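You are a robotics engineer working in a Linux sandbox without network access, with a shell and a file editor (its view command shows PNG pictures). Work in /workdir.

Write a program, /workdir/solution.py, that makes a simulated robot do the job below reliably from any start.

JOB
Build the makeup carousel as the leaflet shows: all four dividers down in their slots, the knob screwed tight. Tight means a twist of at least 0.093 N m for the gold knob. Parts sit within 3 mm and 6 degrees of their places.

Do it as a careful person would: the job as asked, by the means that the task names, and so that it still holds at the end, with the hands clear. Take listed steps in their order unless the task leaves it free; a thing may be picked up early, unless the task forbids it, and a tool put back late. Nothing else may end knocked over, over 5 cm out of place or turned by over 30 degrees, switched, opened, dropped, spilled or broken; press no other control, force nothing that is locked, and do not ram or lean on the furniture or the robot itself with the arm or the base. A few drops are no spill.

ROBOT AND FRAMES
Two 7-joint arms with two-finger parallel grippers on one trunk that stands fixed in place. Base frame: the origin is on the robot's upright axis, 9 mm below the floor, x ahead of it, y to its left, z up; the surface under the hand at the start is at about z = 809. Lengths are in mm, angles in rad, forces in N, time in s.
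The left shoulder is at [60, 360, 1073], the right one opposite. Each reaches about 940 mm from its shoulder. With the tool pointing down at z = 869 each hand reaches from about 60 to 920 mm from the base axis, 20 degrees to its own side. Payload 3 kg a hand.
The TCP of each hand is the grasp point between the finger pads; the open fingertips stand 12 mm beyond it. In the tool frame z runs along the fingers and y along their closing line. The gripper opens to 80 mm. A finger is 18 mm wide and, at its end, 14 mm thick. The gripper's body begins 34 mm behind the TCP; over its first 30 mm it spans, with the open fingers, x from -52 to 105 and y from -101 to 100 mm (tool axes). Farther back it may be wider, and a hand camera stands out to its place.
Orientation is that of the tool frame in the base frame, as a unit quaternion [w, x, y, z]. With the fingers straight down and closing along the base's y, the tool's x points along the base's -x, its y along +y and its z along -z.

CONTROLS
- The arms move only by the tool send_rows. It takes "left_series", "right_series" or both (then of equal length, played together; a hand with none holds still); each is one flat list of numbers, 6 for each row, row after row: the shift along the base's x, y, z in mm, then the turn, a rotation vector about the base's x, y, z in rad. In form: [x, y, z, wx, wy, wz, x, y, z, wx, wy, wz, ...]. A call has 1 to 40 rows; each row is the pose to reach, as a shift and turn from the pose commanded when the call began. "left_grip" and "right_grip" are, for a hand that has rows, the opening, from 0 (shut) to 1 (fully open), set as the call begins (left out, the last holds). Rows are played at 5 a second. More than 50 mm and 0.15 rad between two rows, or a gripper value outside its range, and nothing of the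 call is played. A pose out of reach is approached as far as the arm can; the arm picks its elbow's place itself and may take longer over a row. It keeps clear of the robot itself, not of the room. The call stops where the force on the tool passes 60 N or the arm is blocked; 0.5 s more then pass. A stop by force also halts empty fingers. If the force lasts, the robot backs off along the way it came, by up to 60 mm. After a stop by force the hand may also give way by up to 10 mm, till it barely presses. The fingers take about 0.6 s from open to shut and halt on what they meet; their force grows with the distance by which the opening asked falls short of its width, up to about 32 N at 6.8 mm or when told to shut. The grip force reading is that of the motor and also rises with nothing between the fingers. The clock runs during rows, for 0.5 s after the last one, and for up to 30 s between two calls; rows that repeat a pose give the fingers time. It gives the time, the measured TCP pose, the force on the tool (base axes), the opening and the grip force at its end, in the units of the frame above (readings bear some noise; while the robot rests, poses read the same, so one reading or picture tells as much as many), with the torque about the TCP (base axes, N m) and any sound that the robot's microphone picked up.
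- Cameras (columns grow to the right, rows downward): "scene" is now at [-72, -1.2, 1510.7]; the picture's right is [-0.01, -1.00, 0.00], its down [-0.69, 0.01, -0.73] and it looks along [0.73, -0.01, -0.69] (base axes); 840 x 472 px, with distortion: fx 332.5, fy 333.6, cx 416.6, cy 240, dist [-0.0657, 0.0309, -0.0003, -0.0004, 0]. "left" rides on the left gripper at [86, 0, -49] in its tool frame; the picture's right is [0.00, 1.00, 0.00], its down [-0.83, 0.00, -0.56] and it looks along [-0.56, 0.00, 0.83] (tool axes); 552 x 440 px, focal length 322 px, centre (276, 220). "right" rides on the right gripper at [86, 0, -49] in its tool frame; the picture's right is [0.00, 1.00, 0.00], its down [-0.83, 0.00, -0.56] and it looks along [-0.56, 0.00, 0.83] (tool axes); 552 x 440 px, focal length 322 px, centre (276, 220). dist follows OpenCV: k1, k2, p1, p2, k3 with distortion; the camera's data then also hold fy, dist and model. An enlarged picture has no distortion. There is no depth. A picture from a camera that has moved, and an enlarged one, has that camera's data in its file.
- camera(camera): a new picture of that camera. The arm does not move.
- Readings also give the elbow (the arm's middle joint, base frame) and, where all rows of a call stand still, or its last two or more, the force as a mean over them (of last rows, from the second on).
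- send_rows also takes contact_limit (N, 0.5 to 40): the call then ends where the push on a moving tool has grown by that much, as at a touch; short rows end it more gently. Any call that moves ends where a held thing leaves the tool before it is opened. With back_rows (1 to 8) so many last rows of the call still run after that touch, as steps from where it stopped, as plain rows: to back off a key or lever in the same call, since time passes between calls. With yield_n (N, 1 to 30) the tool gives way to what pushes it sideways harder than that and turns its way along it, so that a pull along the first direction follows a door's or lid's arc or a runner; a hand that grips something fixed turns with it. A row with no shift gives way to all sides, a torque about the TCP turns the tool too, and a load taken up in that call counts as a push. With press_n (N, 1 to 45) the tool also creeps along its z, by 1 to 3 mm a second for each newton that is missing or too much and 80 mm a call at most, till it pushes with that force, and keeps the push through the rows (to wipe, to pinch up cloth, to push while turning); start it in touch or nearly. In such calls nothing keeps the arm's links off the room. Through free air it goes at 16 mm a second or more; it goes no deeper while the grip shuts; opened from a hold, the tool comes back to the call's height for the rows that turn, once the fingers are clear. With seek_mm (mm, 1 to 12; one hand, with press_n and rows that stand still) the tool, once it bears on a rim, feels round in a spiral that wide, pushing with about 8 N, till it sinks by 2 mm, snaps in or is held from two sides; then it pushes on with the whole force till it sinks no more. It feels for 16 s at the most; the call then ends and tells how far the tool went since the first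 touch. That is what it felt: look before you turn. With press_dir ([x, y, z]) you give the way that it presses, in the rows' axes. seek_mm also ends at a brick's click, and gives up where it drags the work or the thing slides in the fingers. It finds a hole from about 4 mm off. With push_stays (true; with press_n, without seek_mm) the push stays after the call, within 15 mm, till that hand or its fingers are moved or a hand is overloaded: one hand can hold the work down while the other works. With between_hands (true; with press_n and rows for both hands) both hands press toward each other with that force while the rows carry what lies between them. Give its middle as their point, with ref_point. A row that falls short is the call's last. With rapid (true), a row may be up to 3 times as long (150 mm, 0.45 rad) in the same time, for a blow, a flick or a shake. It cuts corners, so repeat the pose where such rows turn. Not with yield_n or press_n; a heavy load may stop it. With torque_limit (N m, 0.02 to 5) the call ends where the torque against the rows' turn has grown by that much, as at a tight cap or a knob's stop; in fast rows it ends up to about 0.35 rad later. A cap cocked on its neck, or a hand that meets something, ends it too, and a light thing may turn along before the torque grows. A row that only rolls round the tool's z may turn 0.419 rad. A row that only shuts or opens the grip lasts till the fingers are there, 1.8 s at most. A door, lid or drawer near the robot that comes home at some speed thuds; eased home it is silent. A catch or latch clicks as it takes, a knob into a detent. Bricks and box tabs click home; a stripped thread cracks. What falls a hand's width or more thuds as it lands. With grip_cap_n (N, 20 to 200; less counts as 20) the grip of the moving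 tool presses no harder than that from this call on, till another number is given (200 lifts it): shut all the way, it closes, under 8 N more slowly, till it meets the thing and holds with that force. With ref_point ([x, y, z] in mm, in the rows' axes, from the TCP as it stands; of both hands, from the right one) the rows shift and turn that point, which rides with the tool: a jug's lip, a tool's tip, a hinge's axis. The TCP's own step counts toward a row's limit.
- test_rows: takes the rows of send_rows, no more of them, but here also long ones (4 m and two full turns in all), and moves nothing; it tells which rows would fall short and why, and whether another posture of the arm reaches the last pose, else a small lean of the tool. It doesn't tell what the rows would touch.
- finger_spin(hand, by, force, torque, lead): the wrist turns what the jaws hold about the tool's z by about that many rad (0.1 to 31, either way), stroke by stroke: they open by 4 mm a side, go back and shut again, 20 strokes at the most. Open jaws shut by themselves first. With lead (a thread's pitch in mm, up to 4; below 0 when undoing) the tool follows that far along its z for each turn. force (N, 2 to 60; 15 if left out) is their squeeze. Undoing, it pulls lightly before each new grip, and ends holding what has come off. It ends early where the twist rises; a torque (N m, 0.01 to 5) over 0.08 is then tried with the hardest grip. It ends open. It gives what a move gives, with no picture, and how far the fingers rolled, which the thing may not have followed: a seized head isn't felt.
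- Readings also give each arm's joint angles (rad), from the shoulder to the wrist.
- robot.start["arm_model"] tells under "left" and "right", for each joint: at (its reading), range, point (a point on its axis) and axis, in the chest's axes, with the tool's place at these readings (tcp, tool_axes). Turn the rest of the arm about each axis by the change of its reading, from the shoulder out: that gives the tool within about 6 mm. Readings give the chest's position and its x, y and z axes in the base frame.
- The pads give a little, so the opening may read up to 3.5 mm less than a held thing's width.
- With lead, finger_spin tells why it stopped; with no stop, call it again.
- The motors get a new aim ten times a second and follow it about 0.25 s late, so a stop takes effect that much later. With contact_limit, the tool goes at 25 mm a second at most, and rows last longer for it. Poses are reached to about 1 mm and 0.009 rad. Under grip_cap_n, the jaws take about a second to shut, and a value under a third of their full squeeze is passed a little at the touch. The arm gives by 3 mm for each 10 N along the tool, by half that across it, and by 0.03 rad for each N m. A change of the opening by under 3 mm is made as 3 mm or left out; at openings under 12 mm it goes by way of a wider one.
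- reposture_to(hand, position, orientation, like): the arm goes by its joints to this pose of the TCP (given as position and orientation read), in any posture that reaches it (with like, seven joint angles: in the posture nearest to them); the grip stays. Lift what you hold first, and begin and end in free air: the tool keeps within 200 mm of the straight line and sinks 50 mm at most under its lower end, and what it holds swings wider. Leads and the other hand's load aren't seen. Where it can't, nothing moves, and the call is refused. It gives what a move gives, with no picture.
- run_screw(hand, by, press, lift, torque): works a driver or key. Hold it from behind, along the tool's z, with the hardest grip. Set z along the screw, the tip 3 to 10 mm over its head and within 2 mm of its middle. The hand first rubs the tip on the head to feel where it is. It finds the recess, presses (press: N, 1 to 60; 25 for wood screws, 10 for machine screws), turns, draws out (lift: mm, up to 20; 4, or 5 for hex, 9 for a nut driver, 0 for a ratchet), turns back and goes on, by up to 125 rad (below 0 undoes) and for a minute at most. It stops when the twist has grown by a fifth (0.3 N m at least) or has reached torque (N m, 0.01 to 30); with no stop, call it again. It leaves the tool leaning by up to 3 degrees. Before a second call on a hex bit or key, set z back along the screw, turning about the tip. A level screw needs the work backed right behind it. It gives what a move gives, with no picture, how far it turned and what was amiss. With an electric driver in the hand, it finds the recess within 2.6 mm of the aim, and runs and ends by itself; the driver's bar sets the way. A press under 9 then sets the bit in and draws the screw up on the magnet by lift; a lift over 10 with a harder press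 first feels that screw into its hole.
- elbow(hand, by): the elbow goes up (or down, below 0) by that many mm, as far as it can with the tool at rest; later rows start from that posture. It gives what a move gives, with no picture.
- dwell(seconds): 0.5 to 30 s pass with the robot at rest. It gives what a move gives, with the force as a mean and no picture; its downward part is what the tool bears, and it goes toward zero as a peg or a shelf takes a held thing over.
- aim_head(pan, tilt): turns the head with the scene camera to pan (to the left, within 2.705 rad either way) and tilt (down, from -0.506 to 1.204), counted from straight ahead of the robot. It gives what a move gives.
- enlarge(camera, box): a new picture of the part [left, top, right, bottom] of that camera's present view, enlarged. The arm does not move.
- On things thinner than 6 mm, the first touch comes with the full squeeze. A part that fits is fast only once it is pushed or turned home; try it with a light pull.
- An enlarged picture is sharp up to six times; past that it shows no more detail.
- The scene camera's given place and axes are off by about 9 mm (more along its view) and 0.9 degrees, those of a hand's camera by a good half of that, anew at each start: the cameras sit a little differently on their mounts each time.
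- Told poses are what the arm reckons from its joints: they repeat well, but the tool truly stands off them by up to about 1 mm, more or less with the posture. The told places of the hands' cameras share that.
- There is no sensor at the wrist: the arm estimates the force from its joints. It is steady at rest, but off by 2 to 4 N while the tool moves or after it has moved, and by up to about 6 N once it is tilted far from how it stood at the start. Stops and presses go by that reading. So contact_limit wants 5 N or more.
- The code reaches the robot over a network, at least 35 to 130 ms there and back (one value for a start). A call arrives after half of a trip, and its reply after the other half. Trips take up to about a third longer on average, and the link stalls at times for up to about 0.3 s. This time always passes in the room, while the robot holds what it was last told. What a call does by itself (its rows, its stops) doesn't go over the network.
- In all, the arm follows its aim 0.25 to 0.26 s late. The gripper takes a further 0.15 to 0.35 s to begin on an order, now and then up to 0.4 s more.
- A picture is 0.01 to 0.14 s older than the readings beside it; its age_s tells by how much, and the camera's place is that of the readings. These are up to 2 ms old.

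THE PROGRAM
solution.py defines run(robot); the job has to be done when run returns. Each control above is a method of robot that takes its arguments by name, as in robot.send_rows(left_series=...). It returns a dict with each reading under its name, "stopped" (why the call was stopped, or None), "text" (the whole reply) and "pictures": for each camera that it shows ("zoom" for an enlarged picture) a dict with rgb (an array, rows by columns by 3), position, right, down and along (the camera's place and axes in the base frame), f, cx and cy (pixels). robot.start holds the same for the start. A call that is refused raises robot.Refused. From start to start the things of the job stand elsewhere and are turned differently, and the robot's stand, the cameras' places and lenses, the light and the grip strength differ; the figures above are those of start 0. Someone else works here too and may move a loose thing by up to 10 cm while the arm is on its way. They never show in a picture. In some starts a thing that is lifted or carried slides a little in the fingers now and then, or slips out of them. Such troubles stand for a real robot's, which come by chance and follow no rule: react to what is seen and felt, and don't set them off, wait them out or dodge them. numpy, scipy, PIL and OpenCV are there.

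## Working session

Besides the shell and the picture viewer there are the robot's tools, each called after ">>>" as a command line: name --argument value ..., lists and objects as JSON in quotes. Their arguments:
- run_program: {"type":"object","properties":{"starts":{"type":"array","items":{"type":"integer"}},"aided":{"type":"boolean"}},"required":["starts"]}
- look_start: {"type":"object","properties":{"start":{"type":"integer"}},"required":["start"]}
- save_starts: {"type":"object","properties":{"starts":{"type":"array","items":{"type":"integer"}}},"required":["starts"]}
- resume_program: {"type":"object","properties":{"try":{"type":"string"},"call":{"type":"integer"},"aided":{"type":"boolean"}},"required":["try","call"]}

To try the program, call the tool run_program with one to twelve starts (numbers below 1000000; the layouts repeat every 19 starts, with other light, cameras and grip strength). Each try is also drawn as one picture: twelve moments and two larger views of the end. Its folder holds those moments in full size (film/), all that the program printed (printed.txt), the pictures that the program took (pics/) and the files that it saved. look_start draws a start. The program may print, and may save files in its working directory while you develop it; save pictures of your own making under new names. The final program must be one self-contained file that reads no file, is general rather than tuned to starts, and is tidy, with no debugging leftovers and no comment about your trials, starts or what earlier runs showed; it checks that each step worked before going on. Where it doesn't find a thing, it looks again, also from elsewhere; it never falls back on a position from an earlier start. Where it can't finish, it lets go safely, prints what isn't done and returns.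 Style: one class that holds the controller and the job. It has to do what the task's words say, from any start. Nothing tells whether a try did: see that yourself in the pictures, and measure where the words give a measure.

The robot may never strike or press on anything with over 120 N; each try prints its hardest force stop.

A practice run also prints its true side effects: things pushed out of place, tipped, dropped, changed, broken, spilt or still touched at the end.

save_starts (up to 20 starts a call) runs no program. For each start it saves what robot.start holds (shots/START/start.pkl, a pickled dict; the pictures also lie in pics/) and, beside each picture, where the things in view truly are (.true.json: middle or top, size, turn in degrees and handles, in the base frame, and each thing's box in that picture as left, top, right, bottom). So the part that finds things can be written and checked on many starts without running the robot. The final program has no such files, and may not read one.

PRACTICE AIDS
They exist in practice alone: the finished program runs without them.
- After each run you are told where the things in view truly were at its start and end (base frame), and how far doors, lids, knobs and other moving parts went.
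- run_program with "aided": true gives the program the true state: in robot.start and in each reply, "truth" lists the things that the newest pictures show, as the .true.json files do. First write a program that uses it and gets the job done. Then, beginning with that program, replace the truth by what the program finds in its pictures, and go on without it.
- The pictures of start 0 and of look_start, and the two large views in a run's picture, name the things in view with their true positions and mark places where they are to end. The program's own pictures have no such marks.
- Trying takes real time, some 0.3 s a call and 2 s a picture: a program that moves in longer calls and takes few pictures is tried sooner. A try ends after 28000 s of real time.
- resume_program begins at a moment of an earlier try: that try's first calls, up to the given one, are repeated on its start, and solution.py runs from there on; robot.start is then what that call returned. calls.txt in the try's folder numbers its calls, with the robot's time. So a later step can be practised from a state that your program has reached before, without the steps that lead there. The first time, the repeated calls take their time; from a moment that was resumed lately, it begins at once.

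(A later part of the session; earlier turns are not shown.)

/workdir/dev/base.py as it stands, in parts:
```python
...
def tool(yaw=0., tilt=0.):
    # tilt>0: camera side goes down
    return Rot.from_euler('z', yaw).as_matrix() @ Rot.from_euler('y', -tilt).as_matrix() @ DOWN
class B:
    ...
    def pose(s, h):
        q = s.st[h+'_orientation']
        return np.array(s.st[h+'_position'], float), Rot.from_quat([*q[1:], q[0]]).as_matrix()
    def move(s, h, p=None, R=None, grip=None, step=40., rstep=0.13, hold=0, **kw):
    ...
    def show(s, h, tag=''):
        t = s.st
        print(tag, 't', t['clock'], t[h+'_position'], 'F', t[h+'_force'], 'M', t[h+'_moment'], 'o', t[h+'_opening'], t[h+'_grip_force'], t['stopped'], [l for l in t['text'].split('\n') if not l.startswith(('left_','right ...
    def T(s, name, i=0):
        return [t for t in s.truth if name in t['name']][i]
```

>>> run_program --starts '[0]' --aided true

```text
start 0: the program ran to its end; ended at 48 s after 38 calls; force stops 0; side effects: none; picture: runs/003_start0/film.png
truly, at the start (base frame, mm): carousel foot middle [630.0, -17.0, 899.0], turned -89.0 degrees; steel bearing middle [530.0, -166.0, 821.0], turned -55.0 degrees; large carousel tray middle [620.0, 162.0, 841.0], turned -77.0 degrees; gold spacer middle [514.0, -38.0, 836.0], turned 27.0 degrees; small carousel tray middle [661.0, -201.0, 830.0], turned -89.0 degrees; pink lipstick plate middle [645.0, -422.0, 824.0], turned 173.0 degrees; pink divider middle [552.0, 321.0, 839.0], turned -89.0 degrees; pink divider middle [599.0, 322.0, 839.0], turned -89.0 degrees; pink divider middle [645.0, 322.0, 839.0], turned -89.0 degrees; pink divider middle [692.0, 323.0, 839.0], turned -89.0 degrees; gold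 knob middle [526.0, -285.0, 832.0], turned -45.0 degrees; dabber dish middle [802.0, -305.0, 899.0], slid to -0.0 (shut 0.0, open 4.0); carousel work board middle [615.0, -17.0, 818.0], turned -89.0 degrees; polish remover dabber middle [802.0, -305.0, 850.0], turned -89.0 degrees; spare toothbrush head middle [781.0, 280.0, 847.0], turned -89.0 degrees; spare toothbrush head middle [781.0, 250.0, 847.0], turned -89.0 degrees
truly, at the end (base frame, mm): carousel foot middle [630.0, -17.0, 899.0], turned -89.0 degrees; steel bearing middle [530.0, -166.0, 821.0], turned -55.0 degrees; large carousel tray middle [620.0, 162.0, 841.0], turned -77.0 degrees; gold spacer middle [514.0, -38.0, 836.0], turned 27.0 degrees; small carousel tray middle [661.0, -201.0, 830.0], turned -89.0 degrees; pink lipstick plate middle [645.0, -422.0, 824.0], turned 173.0 degrees; pink divider middle [552.0, 321.0, 839.0], turned -89.0 degrees; pink divider middle [599.0, 322.0, 839.0], turned -89.0 degrees; pink divider middle [645.0, 322.0, 839.0], turned -89.0 degrees; pink divider middle [692.0, 323.0, 839.0], turned -89.0 degrees; gold knob middle [526.0, -285.0, 832.0], turned -45.0 degrees; carousel work board middle [615.0, -17.0, 818.0], turned -89.0 degrees; spare toothbrush head middle [781.0, 250.0, 847.0], turned -89.0 degrees; spare toothbrush head middle [781.0, 280.0, 847.0], turned -89.0 degrees; carousel leaflet middle [840.0, -19.0, 943.0], turned -89.0 degrees; dabber dish middle [802.0, -305.0, 899.0], slid to -0.0 (shut 0.0, open 4.0)
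truly, parts that move: dabber dish slides from 0 (shut) to 4 (open) mm: -0 at the start, -0 to -0 on the way, -0 at the end; makeup drawer slides from 0 (shut) to 425 (open) mm: 0 at the start, 0 to 0 on the way, 0 at the end; nail care drawer slides from 0 (shut) to 425 (open) mm: 0 at the start, 0 to 0 on the way, 0 at the end
clock: 2.0
left_position: [639.9, 162.2, 931.1]
left_orientation: [-0.001, 0.0, 1.0, 0.001]
left_force: [0.1, 2.4, 1.5]
left_moment: [-0.17, -0.01, 0.02]
left_opening: 80.0
left_grip_force: 0.1
left_joint angles: [0.152, 0.365, 0.187, 1.962, -0.091, 0.826, 0.389]
left_elbow: [244.0, 316.1, 1339.0]
right_position: [542.1, -224.0, 1080.9]
right_orientation: [0.001, 0.001, 1.0, 0.0]
right_force: [-0.2, -0.7, 0.2]
right_moment: [0.06, 0.01, -0.2]
right_opening: 80.0
right_grip_force: 0.1
right_joint angles: [0.169, -0.147, 0.101, 2.211, 0.017, 1.075, 0.264]
right_elbow: [93.2, -345.9, 1398.0]
left joints allow a turn about the tool's z of: [4.538, -1.745]
chest position: [-0.1, 0.0, 1073.0]
chest axes: [[1.0, -0.0001, 0.0002], [0.0001, 1.0, -0.0001], [-0.0002, 0.0001, 1.0]]
head pan, tilt: [-0.014, 0.756] dict_keys([])
 t 48.2 [499.9, 200.3, 1150.1] F [-0.4, 2.8, -0.4] M [-0.17, 0.04, 0.09] o 80.0 0.1 None ["left joints allow a turn about the tool's z of: [2.967, -4.014]"]
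 t 48.2 [499.2, -100.1, 1149.7] F [-1.8, 1.5, -0.5] M [-0.05, -0.19, -0.09] o 30.4 0.1 None ["left joints allow a turn about the tool's z of: [2.967, -4.014]"]
```

```bash
cd /workdir; cat > dev/mont.py <<'EOF'
import sys,cv2,numpy as np
def mont(files,out,cols=3,w=552,h=440):
    ims=[]
    for f in files:
        im=cv2.imread(f) if isinstance(f,str) else f
        k=min(w/im.shape[1],h/im.shape[0]); im=cv2.resize(im,None,fx=k,fy=k,interpolation=cv2.INTER_AREA)
        c=np.zeros((h,w,3),np.uint8); c[:im.shape[0],:im.shape[1]]=im[:h,:w]
        if isinstance(f,str): cv2.putText(c,f.split('/')[-1][:-4],(3,14),0,0.5,(0,255,255),1)
        ims.append(c)
    while len(ims)%cols: ims.append(np.zeros((h,w,3),np.uint8))
    cv2.imwrite(out,np.vstack([np.hstack(ims[i:i+cols]) for i in range(0,len(ims),cols)]))
if __name__=='__main__':
    cols,w=int(sys.argv[1]),int(sys.argv[2])
    mont(sys.argv[3:],'/tmp/m.png',cols,w,int(w*0.8))
EOF
ls runs/003_start0/pics/*.png | xargs -n1 basename | tr '\n' ' '; python3 dev/mont.py 3 552 $(ls runs/003_start0/pics/*.png | tail -n +4 | head -12); python3 -c "
import cv2,glob
for f in sorted(glob.glob('runs/003_start0/pics/*zoom.png')): print(f,cv2.imread(f).shape,open(f[:-3]+'json').read())"; cp /tmp/m.png /tmp/m0.png;  python3 dev/mont.py 2 700 $(ls runs/003_start0/pics/*.png | tail -n 2)
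```

```text
000_left.png 000_right.png 000_scene.png 002_left.png 003_zoom.png 004_zoom.png 006_left.png 010_right.png 011_zoom.png 015_right.png 019_right.png 024_right.png 029_right.png 034_right.png 040_scene.png 041_zoom.png 045_left.png runs/003_start0/pics/003_zoom.png (440, 552, 3) {"position": [554.5, 161.8, 979.1], "right": [0.0014, 1.0, 0.0001], "down": [0.8278, -0.0012, 0.561], "along": [0.561, -0.0007, -0.8278], "f": 505.4, "cx": 276.0, "cy": 220.0, "age_s": 0.037}
runs/003_start0/pics/004_zoom.png (440, 552, 3) {"position": [554.6, 161.8, 979.2], "right": [0.0013, 1.0, -0.0002], "down": [0.8276, -0.0009, 0.5614], "along": [0.5614, -0.0009, -0.8276], "f": 1181.8, "cx": 276.0, "cy": 330.0, "age_s": 0.031}
runs/003_start0/pics/011_zoom.png (440, 552, 3) {"position": [533.8, -17.0, 1059.1], "right": [0.0018, 1.0, -0.001], "down": [0.8273, -0.0009, 0.5618], "along": [0.5618, -0.0018, -0.8273], "f": 1181.8, "cx": 276.0, "cy": 146.7, "age_s": 0.038}
runs/003_start0/pics/041_zoom.png (475, 840, 3) {"position": [-63.3, -17.2, 1535.7], "right": [-0.1691, -0.9856, 0.0], "down": [-0.4721, 0.081, -0.8778], "along": [0.8652, -0.1484, -0.479], "f": 1047.5, "cx": 425.0, "cy": 284.8, "age_s": 0.04}
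```

View /tmp/m0.png

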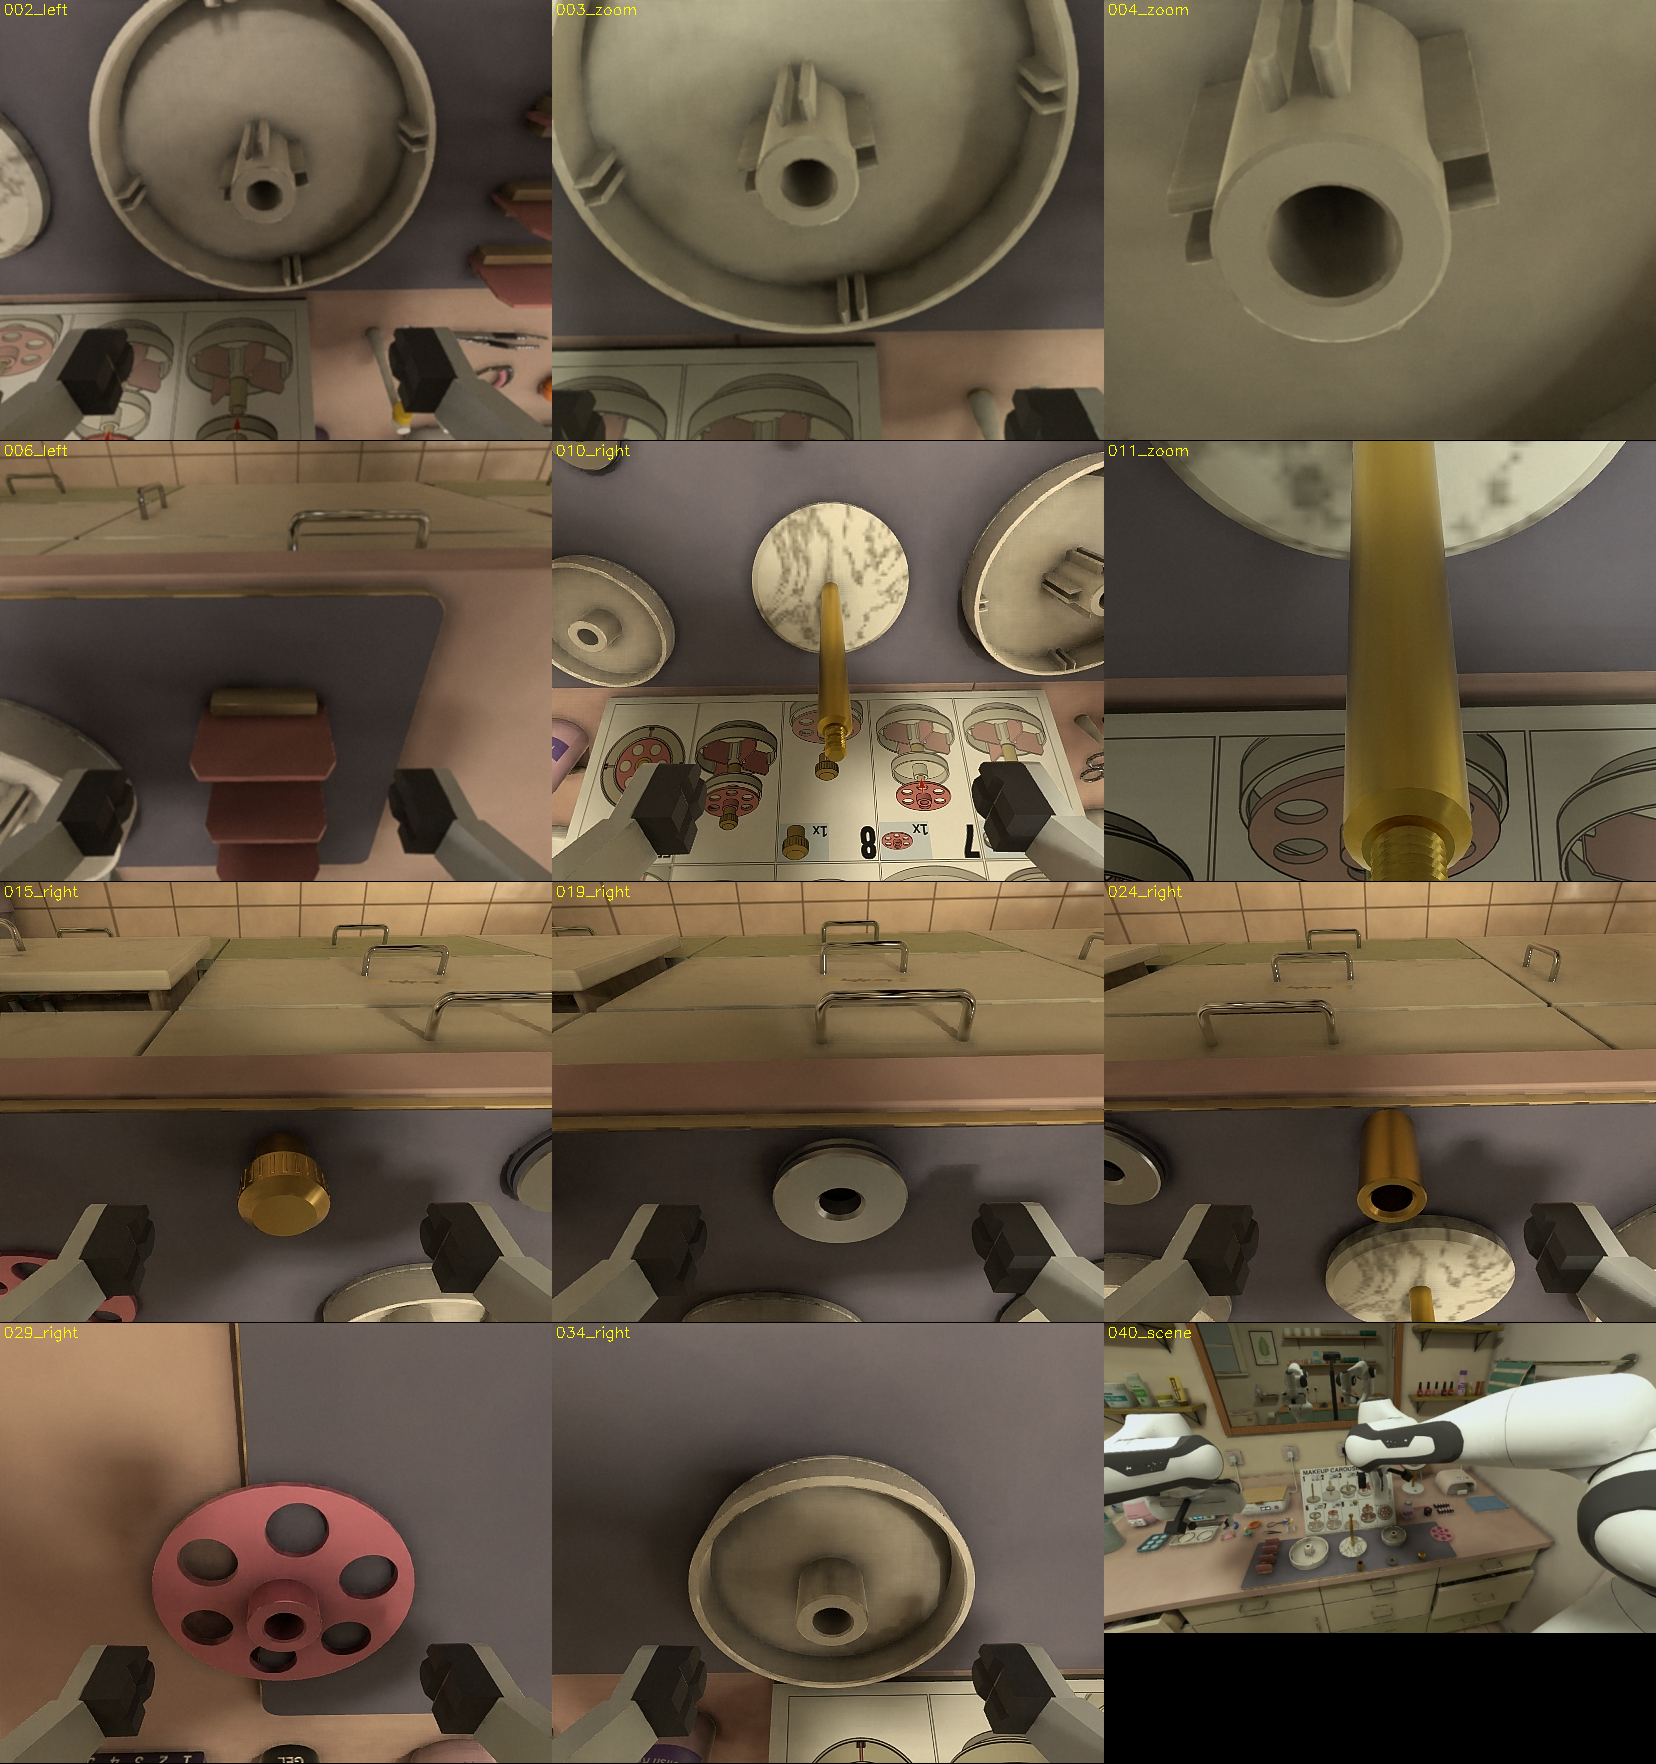

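View /tmp/m.png

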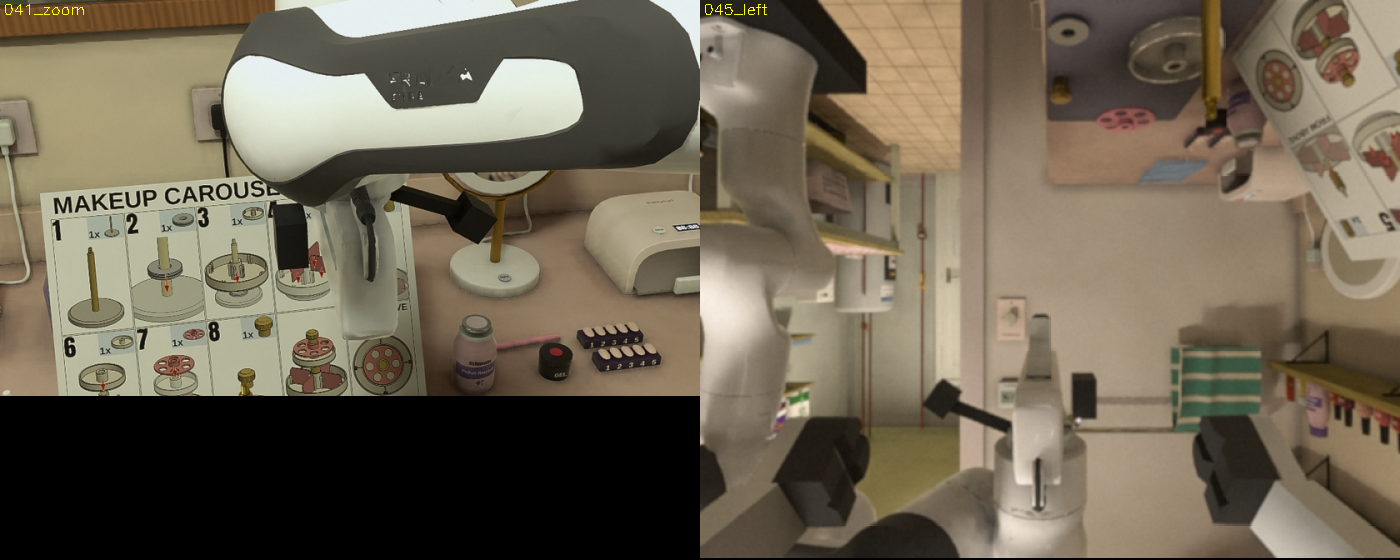

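```bash
cd /workdir; cat > /tmp/a.py <<'EOF'
import pickle,numpy as np
from scipy.spatial.transform import Rotation as Rot
np.set_printoptions(precision=3,suppress=True)
for s in range(6):
    d=pickle.load(open(f'shots/{s}/start.pkl','rb'))
    for h in('left','right'):
        q=d[h+'_orientation'];R=Rot.from_quat([*q[1:],q[0]]).as_matrix();p=d['pictures'][h]
        print(s,h,R.T@(p['position']-d[h+'_position']),R.T@p['along'],R.T@p['right'])
print(d['pictures']['scene'].keys())
EOF
python3 /tmp/a.py
cat >> dev/base.py <<'EOF'
    def snap(s, h, tag, at=None, half=None):
        if at is None:
            r = s.r.camera(camera=h); pic = r['pictures'][h]
        else:
            p,R = s.pose(h)
            c = CAMR.T @ (R.T @ (np.asarray(at)-p) - CAMP)
            u,v,k = 276+322.3*c[0]/c[2], 220+322.3*c[1]/c[2], min(220,max(37,322.3*half/c[2]))
            u=np.clip(u,k*1.25,552-k*1.25); v=np.clip(v,k,440-k)
            r = s.r.enlarge(camera=h, box=[int(u-k*1.25),int(v-k),int(u+k*1.25),int(v+k)]); pic = r['pictures']['zoom']
        if 'truth' in r: s.seen = r['truth']
        pic = dict(pic); pic['tag']=tag; pic['hand']=h
        if h!='scene': pic['pose']=s.pose(h); pic['open']=s.st[h+'_opening']
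        s.pics = getattr(s,'pics',[])+[pic]
        return pic
    def view(s, h, at, dist, yaw, tilt, off=0., **kw):
        R = tool(yaw, tilt)
        d = CAMR @ np.array([0,np.sin(off),np.cos(off)])
        s.move(h, np.asarray(at) - R @ (CAMP + dist*d), R, hold=1, **kw)
CAMP = np.array([86.,0,-49.3])
CAMR = np.array([[0,1,0],[-0.8274,0,-0.5616],[-0.5616,0,0.8274]]).T
EOF
cat dev/base.py > solution.py; cat >> solution.py <<'EOF'
def run(robot):
    b = B(robot)
    c = np.array(b.T('foot')['centre']); P = c+[60,0,-60]
    for h,sg in (('left',1),('right',-1)):
        o = 'left' if sg<0 else 'right'
        b.move(o,[450,-sg*420,1130],tool())
        for yaw,tilt,dist in ((0,0.25,340),(0,-0.15,320),(0,-0.6,330),(-0.7,-0.5,340),(-1.4,-0.5,340),(-1.4,0,330),(-0.7,0.1,340),(0.7,0,330),(1.2,-0.4,340),(0.6,-0.4,340)):
            b.view(h,P,dist,sg*yaw,tilt,off=-0.1); b.show(h)
            b.snap(h,'cal')
    b.move('right',[450,-420,1130],tool())
    for h,n,dist,half in (('left','large',190,90),('left','divider',170,45),('right','foot',260,100),('right','knob',170,25),('right','bearing',170,28),('right','spacer',170,28),('right','lipstick',170,60),('right','small',170,60)):
        t=b.T(n); c=np.array(t['centre']); sg = 1 if h=='left' else -1
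        if n=='foot': b.move('left',[450,420,1130],tool())
        b.move(h,[*c[:2],1050],tool())
        for yaw,tilt in ((0,-0.5),(0,0),(0,0.45),(-sg*0.8,0.2)):
            b.view(h,c,dist,yaw,tilt); b.snap(h,n,c,half)
            if n=='foot': b.snap(h,'tip',[*c[:2],t['foot_top_z'][1]-10],20)
            if n=='large': b.snap(h,'hub',c,32)
        b.move(h,[*c[:2],1050],tool())
    b.move('right', [500,-60,1150], tool(0), grip=30)
    b.move('left', [500,170,1150], tool(-np.pi/2, 0.97))
    b.snap('left','hand',[500,-60,1190],100); b.snap('left','finger',[500,-40,1160],30); print(b.pose('right'))
    b.move('left', [500,120,1150]);b.move('right', [500,-60,1150], tool(np.pi/2), grip=30)
    b.snap('left','hand',[500,-60,1190],100); b.snap('left','finger',[500,-60,1160],35); print(b.pose('right'))
    pickle.dump(b.pics,open('pics.pkl','wb'))
EOF
```

```text
0 left [ 85.3  -0.6 -48.7] [-0.561 -0.001  0.828] [-0.001  1.     0.   ]
0 right [ 86.2    -0.072 -49.9  ] [-0.562 -0.     0.827] [-0.  1.  0.]
1 left [ 85.401  -0.429 -48.6  ] [-0.562 -0.001  0.827] [0.    1.    0.002]
1 right [ 86.2   0.1 -50. ] [-0.562 -0.001  0.827] [0.001 1.    0.001]
2 left [ 85.1  -0.4 -48.4] [-0.563 -0.     0.827] [0. 1. 0.]
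2 right [ 86.401  -0.227 -49.9  ] [-0.563  0.     0.826] [ 0.  1. -0.]
3 left [ 85.4  -0.9 -48.6] [-0.561  0.001  0.828] [ 0.001  1.    -0.001]
3 right [ 86.4     0.127 -49.527] [-0.562  0.001  0.827] [0.002 1.    0.   ]
4 left [ 85.405  -0.629 -48.471] [-0.561 -0.002  0.828] [-0.001  1.     0.002]
4 right [ 86.3   0.3 -49.7] [-0.562 -0.001  0.827] [0.001 1.    0.002]
5 left [ 85.2  -0.7 -48.2] [-0.561 -0.     0.828] [-0.001  1.    -0.   ]
5 right [ 86.1   0.1 -50. ] [-0.561 -0.     0.828] [-0.001  1.    -0.   ]
dict_keys(['position', 'right', 'down', 'along', 'f', 'cx', 'cy', 'fy', 'dist', 'model', 'age_s', 'rgb'])
```

>>> run_program --starts '[0]' --aided true

```text
start 0: the program ran to its end; ended at 166 s after 140 calls; force stops 0; side effects: none; picture: runs/004_start0/film.png
truly, at the start (base frame, mm): carousel foot middle [630.0, -17.0, 899.0], turned -89.0 degrees; steel bearing middle [530.0, -166.0, 821.0], turned -55.0 degrees; large carousel tray middle [620.0, 162.0, 841.0], turned -77.0 degrees; gold spacer middle [514.0, -38.0, 836.0], turned 27.0 degrees; small carousel tray middle [661.0, -201.0, 830.0], turned -89.0 degrees; pink lipstick plate middle [645.0, -422.0, 824.0], turned 173.0 degrees; pink divider middle [552.0, 321.0, 839.0], turned -89.0 degrees; pink divider middle [599.0, 322.0, 839.0], turned -89.0 degrees; pink divider middle [645.0, 322.0, 839.0], turned -89.0 degrees; pink divider middle [692.0, 323.0, 839.0], turned -89.0 degrees; gold knob middle [526.0, -285.0, 832.0], turned -45.0 degrees; dabber dish middle [802.0, -305.0, 899.0], slid to -0.0 (shut 0.0, open 4.0); carousel work board middle [615.0, -17.0, 818.0], turned -89.0 degrees; polish remover dabber middle [802.0, -305.0, 850.0], turned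 -89.0 degrees; spare toothbrush head middle [781.0, 280.0, 847.0], turned -89.0 degrees; spare toothbrush head middle [781.0, 250.0, 847.0], turned -89.0 degrees
truly, at the end (base frame, mm): carousel foot middle [630.0, -17.0, 899.0], turned -89.0 degrees; steel bearing middle [530.0, -166.0, 821.0], turned -55.0 degrees; large carousel tray middle [620.0, 162.0, 841.0], turned -77.0 degrees; gold spacer middle [514.0, -38.0, 836.0], turned 27.0 degrees; small carousel tray middle [661.0, -201.0, 830.0], turned -89.0 degrees; pink lipstick plate middle [645.0, -422.0, 824.0], turned 173.0 degrees; pink divider middle [552.0, 321.0, 839.0], turned -89.0 degrees; pink divider middle [599.0, 322.0, 839.0], turned -89.0 degrees; pink divider middle [645.0, 322.0, 839.0], turned -89.0 degrees; pink divider middle [692.0, 323.0, 839.0], turned -89.0 degrees; gold knob middle [526.0, -285.0, 832.0], turned -45.0 degrees; carousel work board middle [615.0, -17.0, 818.0], turned -89.0 degrees; carousel leaflet middle [840.0, -19.0, 943.0], turned -89.0 degrees; spare toothbrush head middle [781.0, 250.0, 847.0], turned -89.0 degrees; spare toothbrush head middle [781.0, 280.0, 847.0], turned -89.0 degrees
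truly, parts that move: dabber dish slides from 0 (shut) to 4 (open) mm: -0 at the start, -0 to -0 on the way, -0 at the end; roller set lid turns from 0 (shut) to 92 (open) degrees: -0 at the start, -0 to -0 on the way, -0 at the end; nail care drawer slides from 0 (shut) to 425 (open) mm: 0 at the start, 0 to 0 on the way, 0 at the end; makeup drawer slides from 0 (shut) to 425 (open) mm: 0 at the start, 0 to 0 on the way, 0 at the end
ow 5 (row 5: the arm is stretched; short by 5.0 mm and 0.14 rad)', "left joints allow a turn about the tool's z of: [5.061, -0.873]"]
 t 29.0 [554.7, -17.0, 1062.8] F [-1.1, -1.1, 0.8] M [0.17, -0.09, -0.08] o 80.0 0.1 None ["right joints allow a turn about the tool's z of: [1.222, -4.363]"]
 t 30.8 [659.0, -17.6, 1077.9] F [1.3, 0.6, 0.5] M [-0.1, 0.2, -0.14] o 80.0 0.1 None ["right joints allow a turn about the tool's z of: [1.571, -4.538]"]
 t 32.5 [690.8, -16.8, 1077.6] F [1.3, 0.0, 1.8] M [-0.04, 0.21, -0.1] o 80.0 0.1 None ['right hand out of reach, approached as far as the arm can: row 2 (row 2: the arm is stretched; short by 23.0 mm and 0.087 rad)', "right joints allow a turn about the tool's z of: [1.571, -4.189]"]
 t 33.4 [690.2, -17.1, 1077.5] F [0.5, 1.4, -0.2] M [-0.22, 0.26, -0.2] o 80.0 0.0 None ['right hand out of reach, approached as far as the arm can: row 1 (row 1: the arm is stretched; short by 10.0 mm and 0.122 rad)', "right joints allow a turn about the tool's z of: [1.571, -4.189]"]
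 t 34.4 [688.5, -17.3, 1077.0] F [1.1, 0.9, -1.6] M [-0.09, 0.2, -0.21] o 80.0 0.1 None ['right hand out of reach, approached as far as the arm can: row 1 (row 1: the arm is stretched; short by 6.0 mm and 0.105 rad)', "right joints allow a turn about the tool's z of: [1.571, -4.189]"]
 t 37.6 [678.1, -87.3, 1080.5] F [0.2, 0.2, -2.0] M [-0.07, 0.13, -0.08] o 80.0 0.0 None ["right joints allow a turn about the tool's z of: [2.967, -2.967]"]
 t 40.0 [613.4, -81.4, 1079.3] F [1.1, -1.0, -0.8] M [0.1, 0.23, -0.15] o 80.0 0.0 None ["right joints allow a turn about the tool's z of: [2.269, -3.491]"]
 t 43.1 [635.0, 29.0, 1080.3] F [0.3, -0.2, 0.7] M [-0.03, 0.11, -0.21] o 80.0 0.0 None ["right joints allow a turn about the tool's z of: [0.698, -5.411]"]
 t 45.1 [700.5, -43.1, 1098.3] F [-1.0, 1.5, -0.3] M [-0.29, 0.0, -0.26] o 80.0 0.1 None ["right joints allow a turn about the tool's z of: [0.524, -5.585]"]
 t 47.1 [710.5, -33.3, 1098.7] F [-0.3, 1.8, 1.1] M [-0.21, 0.02, -0.17] o 80.0 0.1 None ["right joints allow a turn about the tool's z of: [0.873, -4.887]"]
(array([ 500.5,  -60.6, 1150.7]), array([[-9.99990e-01, -3.99998e-03, -1.99999e-03],
       [-3.99998e-03,  9.99992e-01, -3.99998e-06],
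       [ 1.99999e-03,  3.99998e-06, -9.99998e-01]]))
(array([ 500.5,  -59.9, 1150.5]), array([[-8.00233668e-06, -9.99983995e-01, -5.65765203e-03],
       [-9.99995999e-01, -8.00233668e-06,  2.82882602e-03],
       [-2.82882602e-03,  5.65765203e-03, -9.99979994e-01]]))
```

```bash
cd /workdir; ls runs/004_start0; cat > dev/cal.py <<'EOF'
import pickle,numpy as np,cv2,time,sys
from scipy.spatial.transform import Rotation as Rot
from scipy.optimize import least_squares
np.set_printoptions(precision=3,suppress=True,linewidth=150)
def axes(p):
    A=np.c_[p['right'],p['down'],p['along']]
    u,_,v=np.linalg.svd(A); return u@v
def corr(p,x):
    A=axes(p); return p['position']+A@x[:3], A@Rot.from_rotvec(x[3:6]/1000).as_matrix()
def rays(p,uv,x):
    o,A=corr(p,x); f=p['f']*(1+(x[6]/1000 if len(x)>6 else 0))
    d=np.c_[(uv[:,0]+.5-p['cx'])/f,(uv[:,1]+.5-p['cy'])/f,np.ones(len(uv))]@A.T
    return o,d/np.linalg.norm(d,axis=1,keepdims=True)
def tracks(ps):
    sift=cv2.SIFT_create(1500,contrastThreshold=0.02,enable_precise_upscale=True)
    K=[]
    for p in ps:
        g=cv2.cvtColor(p['rgb'],cv2.COLOR_RGB2GRAY); m=np.full(g.shape,255,np.uint8); m[310:,:170]=0; m[310:,385:]=0
        k,d=sift.detectAndCompute(g,m); K.append((np.array([a.pt for a in k]),d,np.array([a.size for a in k])))
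    par={}
    def find(a):
        while par.setdefault(a,a)!=a: a=par[a]
        return a
    for i in range(len(ps)):
        for j in range(i):
            m=[a for a,b in cv2.BFMatcher().knnMatch(K[i][1],K[j][1],k=2) if a.distance<0.7*b.distance and K[i][2][a.queryIdx]<12]
            for a in m: par[find((i,a.queryIdx))]=find((j,a.trainIdx))
    G={}
    for a in list(par): G.setdefault(find(a),[]).append(a)
    G=[g for g in G.values() if len(g)>=3 and len({a[0] for a in g})==len(g)]
    UV=np.zeros((len(ps),len(G),2)); W=np.zeros((len(ps),len(G)))
    for t,g in enumerate(G):
        for i,k in g: UV[i,t]=K[i][0][k]; W[i,t]=1
    return UV,W
def resid(x,ps,UV,W):
    O,D=zip(*[rays(p,uv,x) for p,uv in zip(ps,UV)]); O=np.array(O);D=np.array(D)
    P=(np.eye(3)-D[...,None]*D[...,None,:])*W[...,None,None]
    X=np.linalg.solve(P.sum(0)+1e-9*np.eye(3),np.einsum('vtij,vj->ti',P,O)[...,None])[...,0]
    E=X-O[:,None]; return np.einsum('vtij,vtj->vti',P,E)/np.linalg.norm(E,axis=2,keepdims=True)*322
def calib(ps,n=6,verbose=True):
    UV,W=tracks(ps); x=np.zeros(n)
    for lim in (12,2,1):
        e=np.linalg.norm(resid(x,ps,UV,W),axis=2).max(0); k=e<lim
        r=least_squares(lambda x:resid(x,ps,UV[:,k],W[:,k])[W[:,k]>0].ravel(),x,loss='soft_l1',f_scale=0.3); x=r.x
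    sd=np.sqrt(np.diag(np.linalg.inv(r.jac.T@r.jac)))*r.fun.std()*1.5
    if verbose: print(k.sum(),len(k),x,sd,r.fun.std(),W[:,k].sum(1))
    return x
if __name__=='__main__':
    P=pickle.load(open(sys.argv[1],'rb'))
    for h in('left','right'):
        ps=[p for p in P if p['tag']=='cal' and p['hand']==h]
        t=time.time();calib(ps);print(time.time()-t);calib(ps,7);calib(ps[::2]);calib(ps[1::2]);calib([ps[i] for i in (0,2,5,8)])
        print(np.array([p['pose'][1].T@(p['position']-p['pose'][0]) for p in P if p['hand']==h])[::3].round(1).tolist())
EOF
python3 dev/cal.py runs/004_start0/pics.pkl;  python3 dev/mont.py 2 552 $(ls runs/004_start0/pics/*.png | tail -n 4)
```

```text
calls.txt
film
film.png
pics
pics.pkl
printed.txt
solution.py
540 735 [ 3.988 -0.028  0.487  6.86  11.031  0.977] [0.096 0.1   0.627 0.247 0.296 0.52 ] 0.175244138282604 [165. 308. 345. 363. 354. 167. 196. 203. 237. 249.]
1.29953932762146
539 735 [ 4.127  0.01  -0.521  6.541 10.462  3.111 -0.838] [0.107 0.1   0.648 0.267 0.352 0.746 0.47 ] 0.1746496613163904 [164. 307. 344. 362. 353. 167. 195. 203. 236. 249.]
276 335 [ 3.844 -0.491 -0.091  5.866 11.154  2.301] [0.142 0.141 0.837 0.423 0.458 1.115] 0.15926491646698826 [136. 241. 239. 172. 182.]
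253 306 [ 4.194  1.067 -4.981  7.609 10.967 -0.332] [0.2   0.204 1.215 0.44  0.692 1.68 ] 0.15521859108976538 [212. 213. 120. 160. 192.]
110 141 [ 4.038 -0.23   0.191  6.274 10.654  2.036] [0.198 0.187 1.405 0.504 0.66  1.472] 0.164507059335799 [ 75. 102.  78.  92.]
[[85.5, -0.3, -48.6], [85.2, -0.4, -48.4], [85.2, -0.8, -48.5], [85.5, -0.1, -48.9], [85.0, -0.7, -48.2], [85.3, -0.8, -48.4], [85.4, -0.6, -49.2], [85.3, -0.6, -48.0], [85.3, -0.7, -48.5]]
320 415 [-4.7    3.25   8.246  1.908  9.468  3.871] [0.139 0.147 0.779 0.36  0.466 0.959] 0.17132450623920176 [131. 172. 200. 206. 203. 102. 152. 153. 130. 152.]
0.6628444194793701
320 415 [-4.693  3.138  8.12   1.689  9.461  3.77   1.629] [0.139 0.173 0.787 0.402 0.465 0.964 1.334] 0.1712020785524722 [131. 172. 200. 206. 203. 102. 152. 153. 130. 152.]
166 193 [-5.306  3.967  7.514  3.04  10.776  3.986] [0.21  0.219 1.1   0.626 0.714 1.495] 0.15677043920380343 [103. 132. 139. 126. 104.]
164 190 [-4.562  2.835  8.966  1.769  9.148  5.651] [0.22  0.304 1.386 0.647 0.718 1.845] 0.14205836372672895 [119. 134.  85. 119. 107.]
78 91 [-4.375  3.677  6.121  2.158  7.457  9.599] [0.294 0.322 1.882 0.703 1.014 2.184] 0.14894693844143098 [54. 71. 56. 64.]
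[[86.5, 0.2, -49.9], [86.3, 0.2, -49.9], [86.5, 0.0, -49.9], [86.1, 0.1, -49.3], [86.4, -0.0, -49.9], [86.3, -0.2, -50.1], [86.6, 0.2, -50.1], [86.4, 0.2, -50.0], [86.4, 0.3, -49.6], [86.3, -0.1, -49.5], [86.9, 0.1, -50.1], [86.5, 0.2, -49.9], [86.4, -0.3, -49.7]]
```

View /tmp/m.png

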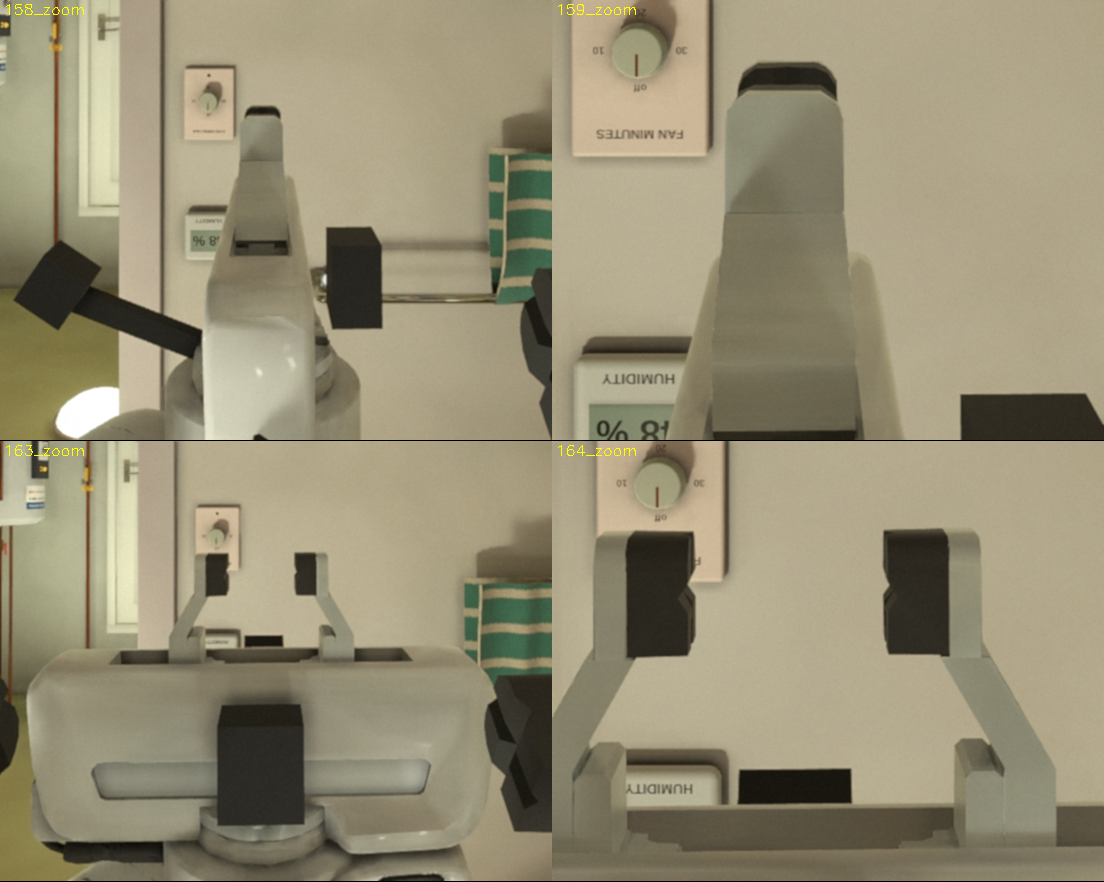

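```bash
cd /workdir; cat dev/base.py > solution.py; cat >> solution.py <<'EOF'
def run(robot):
    b = B(robot)
    c = np.array(b.T('foot')['centre'])
    for h,sg in (('left',1),('right',-1)):
        o = 'left' if sg<0 else 'right'
        b.move(o,[450,-sg*420,1130],tool())
        for d in ((-150,100,170),(-150,-50,170),(-20,100,170),(-20,-50,170),(-60,20,300)):
            b.move(h,c+[d[0],sg*d[1],d[2]],tool(0,0.1),hold=2); b.snap(h,'cal')
        P = c+[110,0,-40]
        for yaw,tilt,dist in ((0,0.6,400),(0,-0.1,280),(-0.6,0.4,350),(-1.,0.2,330),(0.6,0.4,350),(0.9,0.2,330),(0,0.3,340)):
            b.view(h,P,dist,sg*yaw,tilt,off=-0.15)
            b.snap(h,'cal')
        b.move(h,[600,sg*150,1200],tool(0,0.5))
        for o in (80,0):
            b.move(h,grip=o,hold=6)
            for k in ((-1,1) if o else (0,)): b.snap(h,'fing',b.pose(h)[0]+b.pose(h)[1]@[3,k*50,0],17)
        b.move(h,grip=80,hold=6)
    pickle.dump(b.pics,open('pics.pkl','wb'))
EOF
```

```text
(no output)
```

>>> run_program --starts '[0]' --aided true

```text
start 0: the program ran to its end; ended at 78 s after 64 calls; force stops 0; side effects: none; picture: runs/005_start0/film.png
truly, at the start (base frame, mm): carousel foot middle [630.0, -17.0, 899.0], turned -89.0 degrees; steel bearing middle [530.0, -166.0, 821.0], turned -55.0 degrees; large carousel tray middle [620.0, 162.0, 841.0], turned -77.0 degrees; gold spacer middle [514.0, -38.0, 836.0], turned 27.0 degrees; small carousel tray middle [661.0, -201.0, 830.0], turned -89.0 degrees; pink lipstick plate middle [645.0, -422.0, 824.0], turned 173.0 degrees; pink divider middle [552.0, 321.0, 839.0], turned -89.0 degrees; pink divider middle [599.0, 322.0, 839.0], turned -89.0 degrees; pink divider middle [645.0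, 322.0, 839.0], turned -89.0 degrees; pink divider middle [692.0, 323.0, 839.0], turned -89.0 degrees; gold knob middle [526.0, -285.0, 832.0], turned -45.0 degrees; dabber dish middle [802.0, -305.0, 899.0], slid to -0.0 (shut 0.0, open 4.0); carousel work board middle [615.0, -17.0, 818.0], turned -89.0 degrees; polish remover dabber middle [802.0, -305.0, 850.0], turned -89.0 degrees; spare toothbrush head middle [781.0, 280.0, 847.0], turned -89.0 degrees; spare toothbrush head middle [781.0, 250.0, 847.0], turned -89.0 degrees
truly, at the end (base frame, mm): carousel foot middle [630.0, -17.0, 899.0], turned -89.0 degrees; steel bearing middle [530.0, -166.0, 821.0], turned -55.0 degrees; large carousel tray middle [620.0, 162.0, 841.0], turned -77.0 degrees; gold spacer middle [514.0, -38.0, 836.0], turned 27.0 degrees; small carousel tray middle [661.0, -201.0, 830.0], turned -89.0 degrees; pink lipstick plate middle [645.0, -422.0, 824.0], turned 173.0 degrees; pink divider middle [552.0, 321.0, 839.0], turned -89.0 degrees; pink divider middle [599.0, 322.0, 839.0], turned -89.0 degrees; pink divider middle [645.0, 322.0, 839.0], turned -89.0 degrees; pink divider middle [692.0, 323.0, 839.0], turned -89.0 degrees; gold knob middle [526.0, -285.0, 832.0], turned -45.0 degrees; dabber dish middle [802.0, -305.0, 899.0], slid to -0.0 (shut 0.0, open 4.0); carousel leaflet middle [840.0, -19.0, 943.0], turned -89.0 degrees; carousel work board middle [615.0, -17.0, 818.0], turned -89.0 degrees; polish remover dabber middle [802.0, -305.0, 850.0], turned -89.0 degrees
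truly, parts that move: dabber dish slides from 0 (shut) to 4 (open) mm: -0 at the start, -0 to -0 on the way, -0 at the end; nail care drawer slides from 0 (shut) to 425 (open) mm: 0 at the start, 0 to 0 on the way, 0 at the end; roller set lid turns from 0 (shut) to 92 (open) degrees: -0 at the start, -0 to -0 on the way, -0 at the end
```

```bash
cd /workdir; python3 dev/cal.py runs/005_start0/pics.pkl | cut -c1-150;  python3 dev/mont.py 3 552 $(ls runs/005_start0/pics/*zoom.png)
```

```text
512 728 [ 3.855 -0.114 -0.453  6.879 11.916 -0.006] [0.073 0.087 0.076 0.168 0.187 0.153] 0.19849201889387602 [130. 153. 159. 225. 259. 199. 135. 235.
1.5643534660339355
513 728 [ 3.855 -0.109 -0.573  6.861 11.913 -0.004  0.367] [0.074 0.088 0.182 0.186 0.189 0.153 0.524] 0.19907637196580502 [130. 154. 159. 225. 260. 1
169 224 [ 3.653 -0.085 -0.846  7.338 12.616 -0.629] [0.114 0.169 0.187 0.246 0.299 0.276] 0.1843250695769816 [100. 116. 107.  81.  96.  97.]
298 373 [ 4.254 -0.813 -0.039  6.031 10.933  1.507] [0.132 0.172 0.105 0.319 0.307 0.247] 0.180531340163446 [139. 178. 185. 191. 207. 238.]
63 79 [ 3.192 -0.638 -0.011  6.833 13.033 -0.287] [0.325 0.262 0.196 0.655 0.709 0.512] 0.15891953453704263 [54. 58. 46. 50.]
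[[85.8, -0.7, -48.8], [85.1, -0.3, -48.4], [85.6, -1.0, -48.3], [85.0, -0.2, -48.6], [85.3, -0.6, -48.8]]
329 443 [-3.864  3.436  5.159  2.139  7.611  2.155] [0.078 0.078 0.066 0.191 0.211 0.163] 0.17279532823334598 [ 72.  72. 136. 140. 140. 121.  88. 180.
0.8700873851776123
330 443 [-3.893  3.386  4.8    1.978  7.701  2.175  1.306] [0.079 0.079 0.167 0.199 0.212 0.164 0.554] 0.17376322579368716 [ 72.  72. 137. 141. 141. 1
122 154 [-3.675  3.504  4.786  1.622  6.995  1.788] [0.134 0.17  0.199 0.289 0.351 0.327] 0.18580680845479108 [55. 79. 84. 58. 76. 76.]
172 208 [-3.928  4.182  5.197  3.237  8.029  2.839] [0.132 0.127 0.089 0.357 0.357 0.275] 0.14104126755658372 [ 63. 102.  86. 115. 106. 126.]
42 51 [-4.106  3.131  4.884  0.236  7.251  2.662] [0.283 0.245 0.166 0.464 0.643 0.509] 0.1403532489321891 [32. 36. 34. 30.]
[[86.4, -0.3, -49.9], [86.3, -0.1, -49.8], [86.3, 0.3, -49.6], [86.2, -0.3, -49.7], [86.3, 0.2, -49.9]]
```

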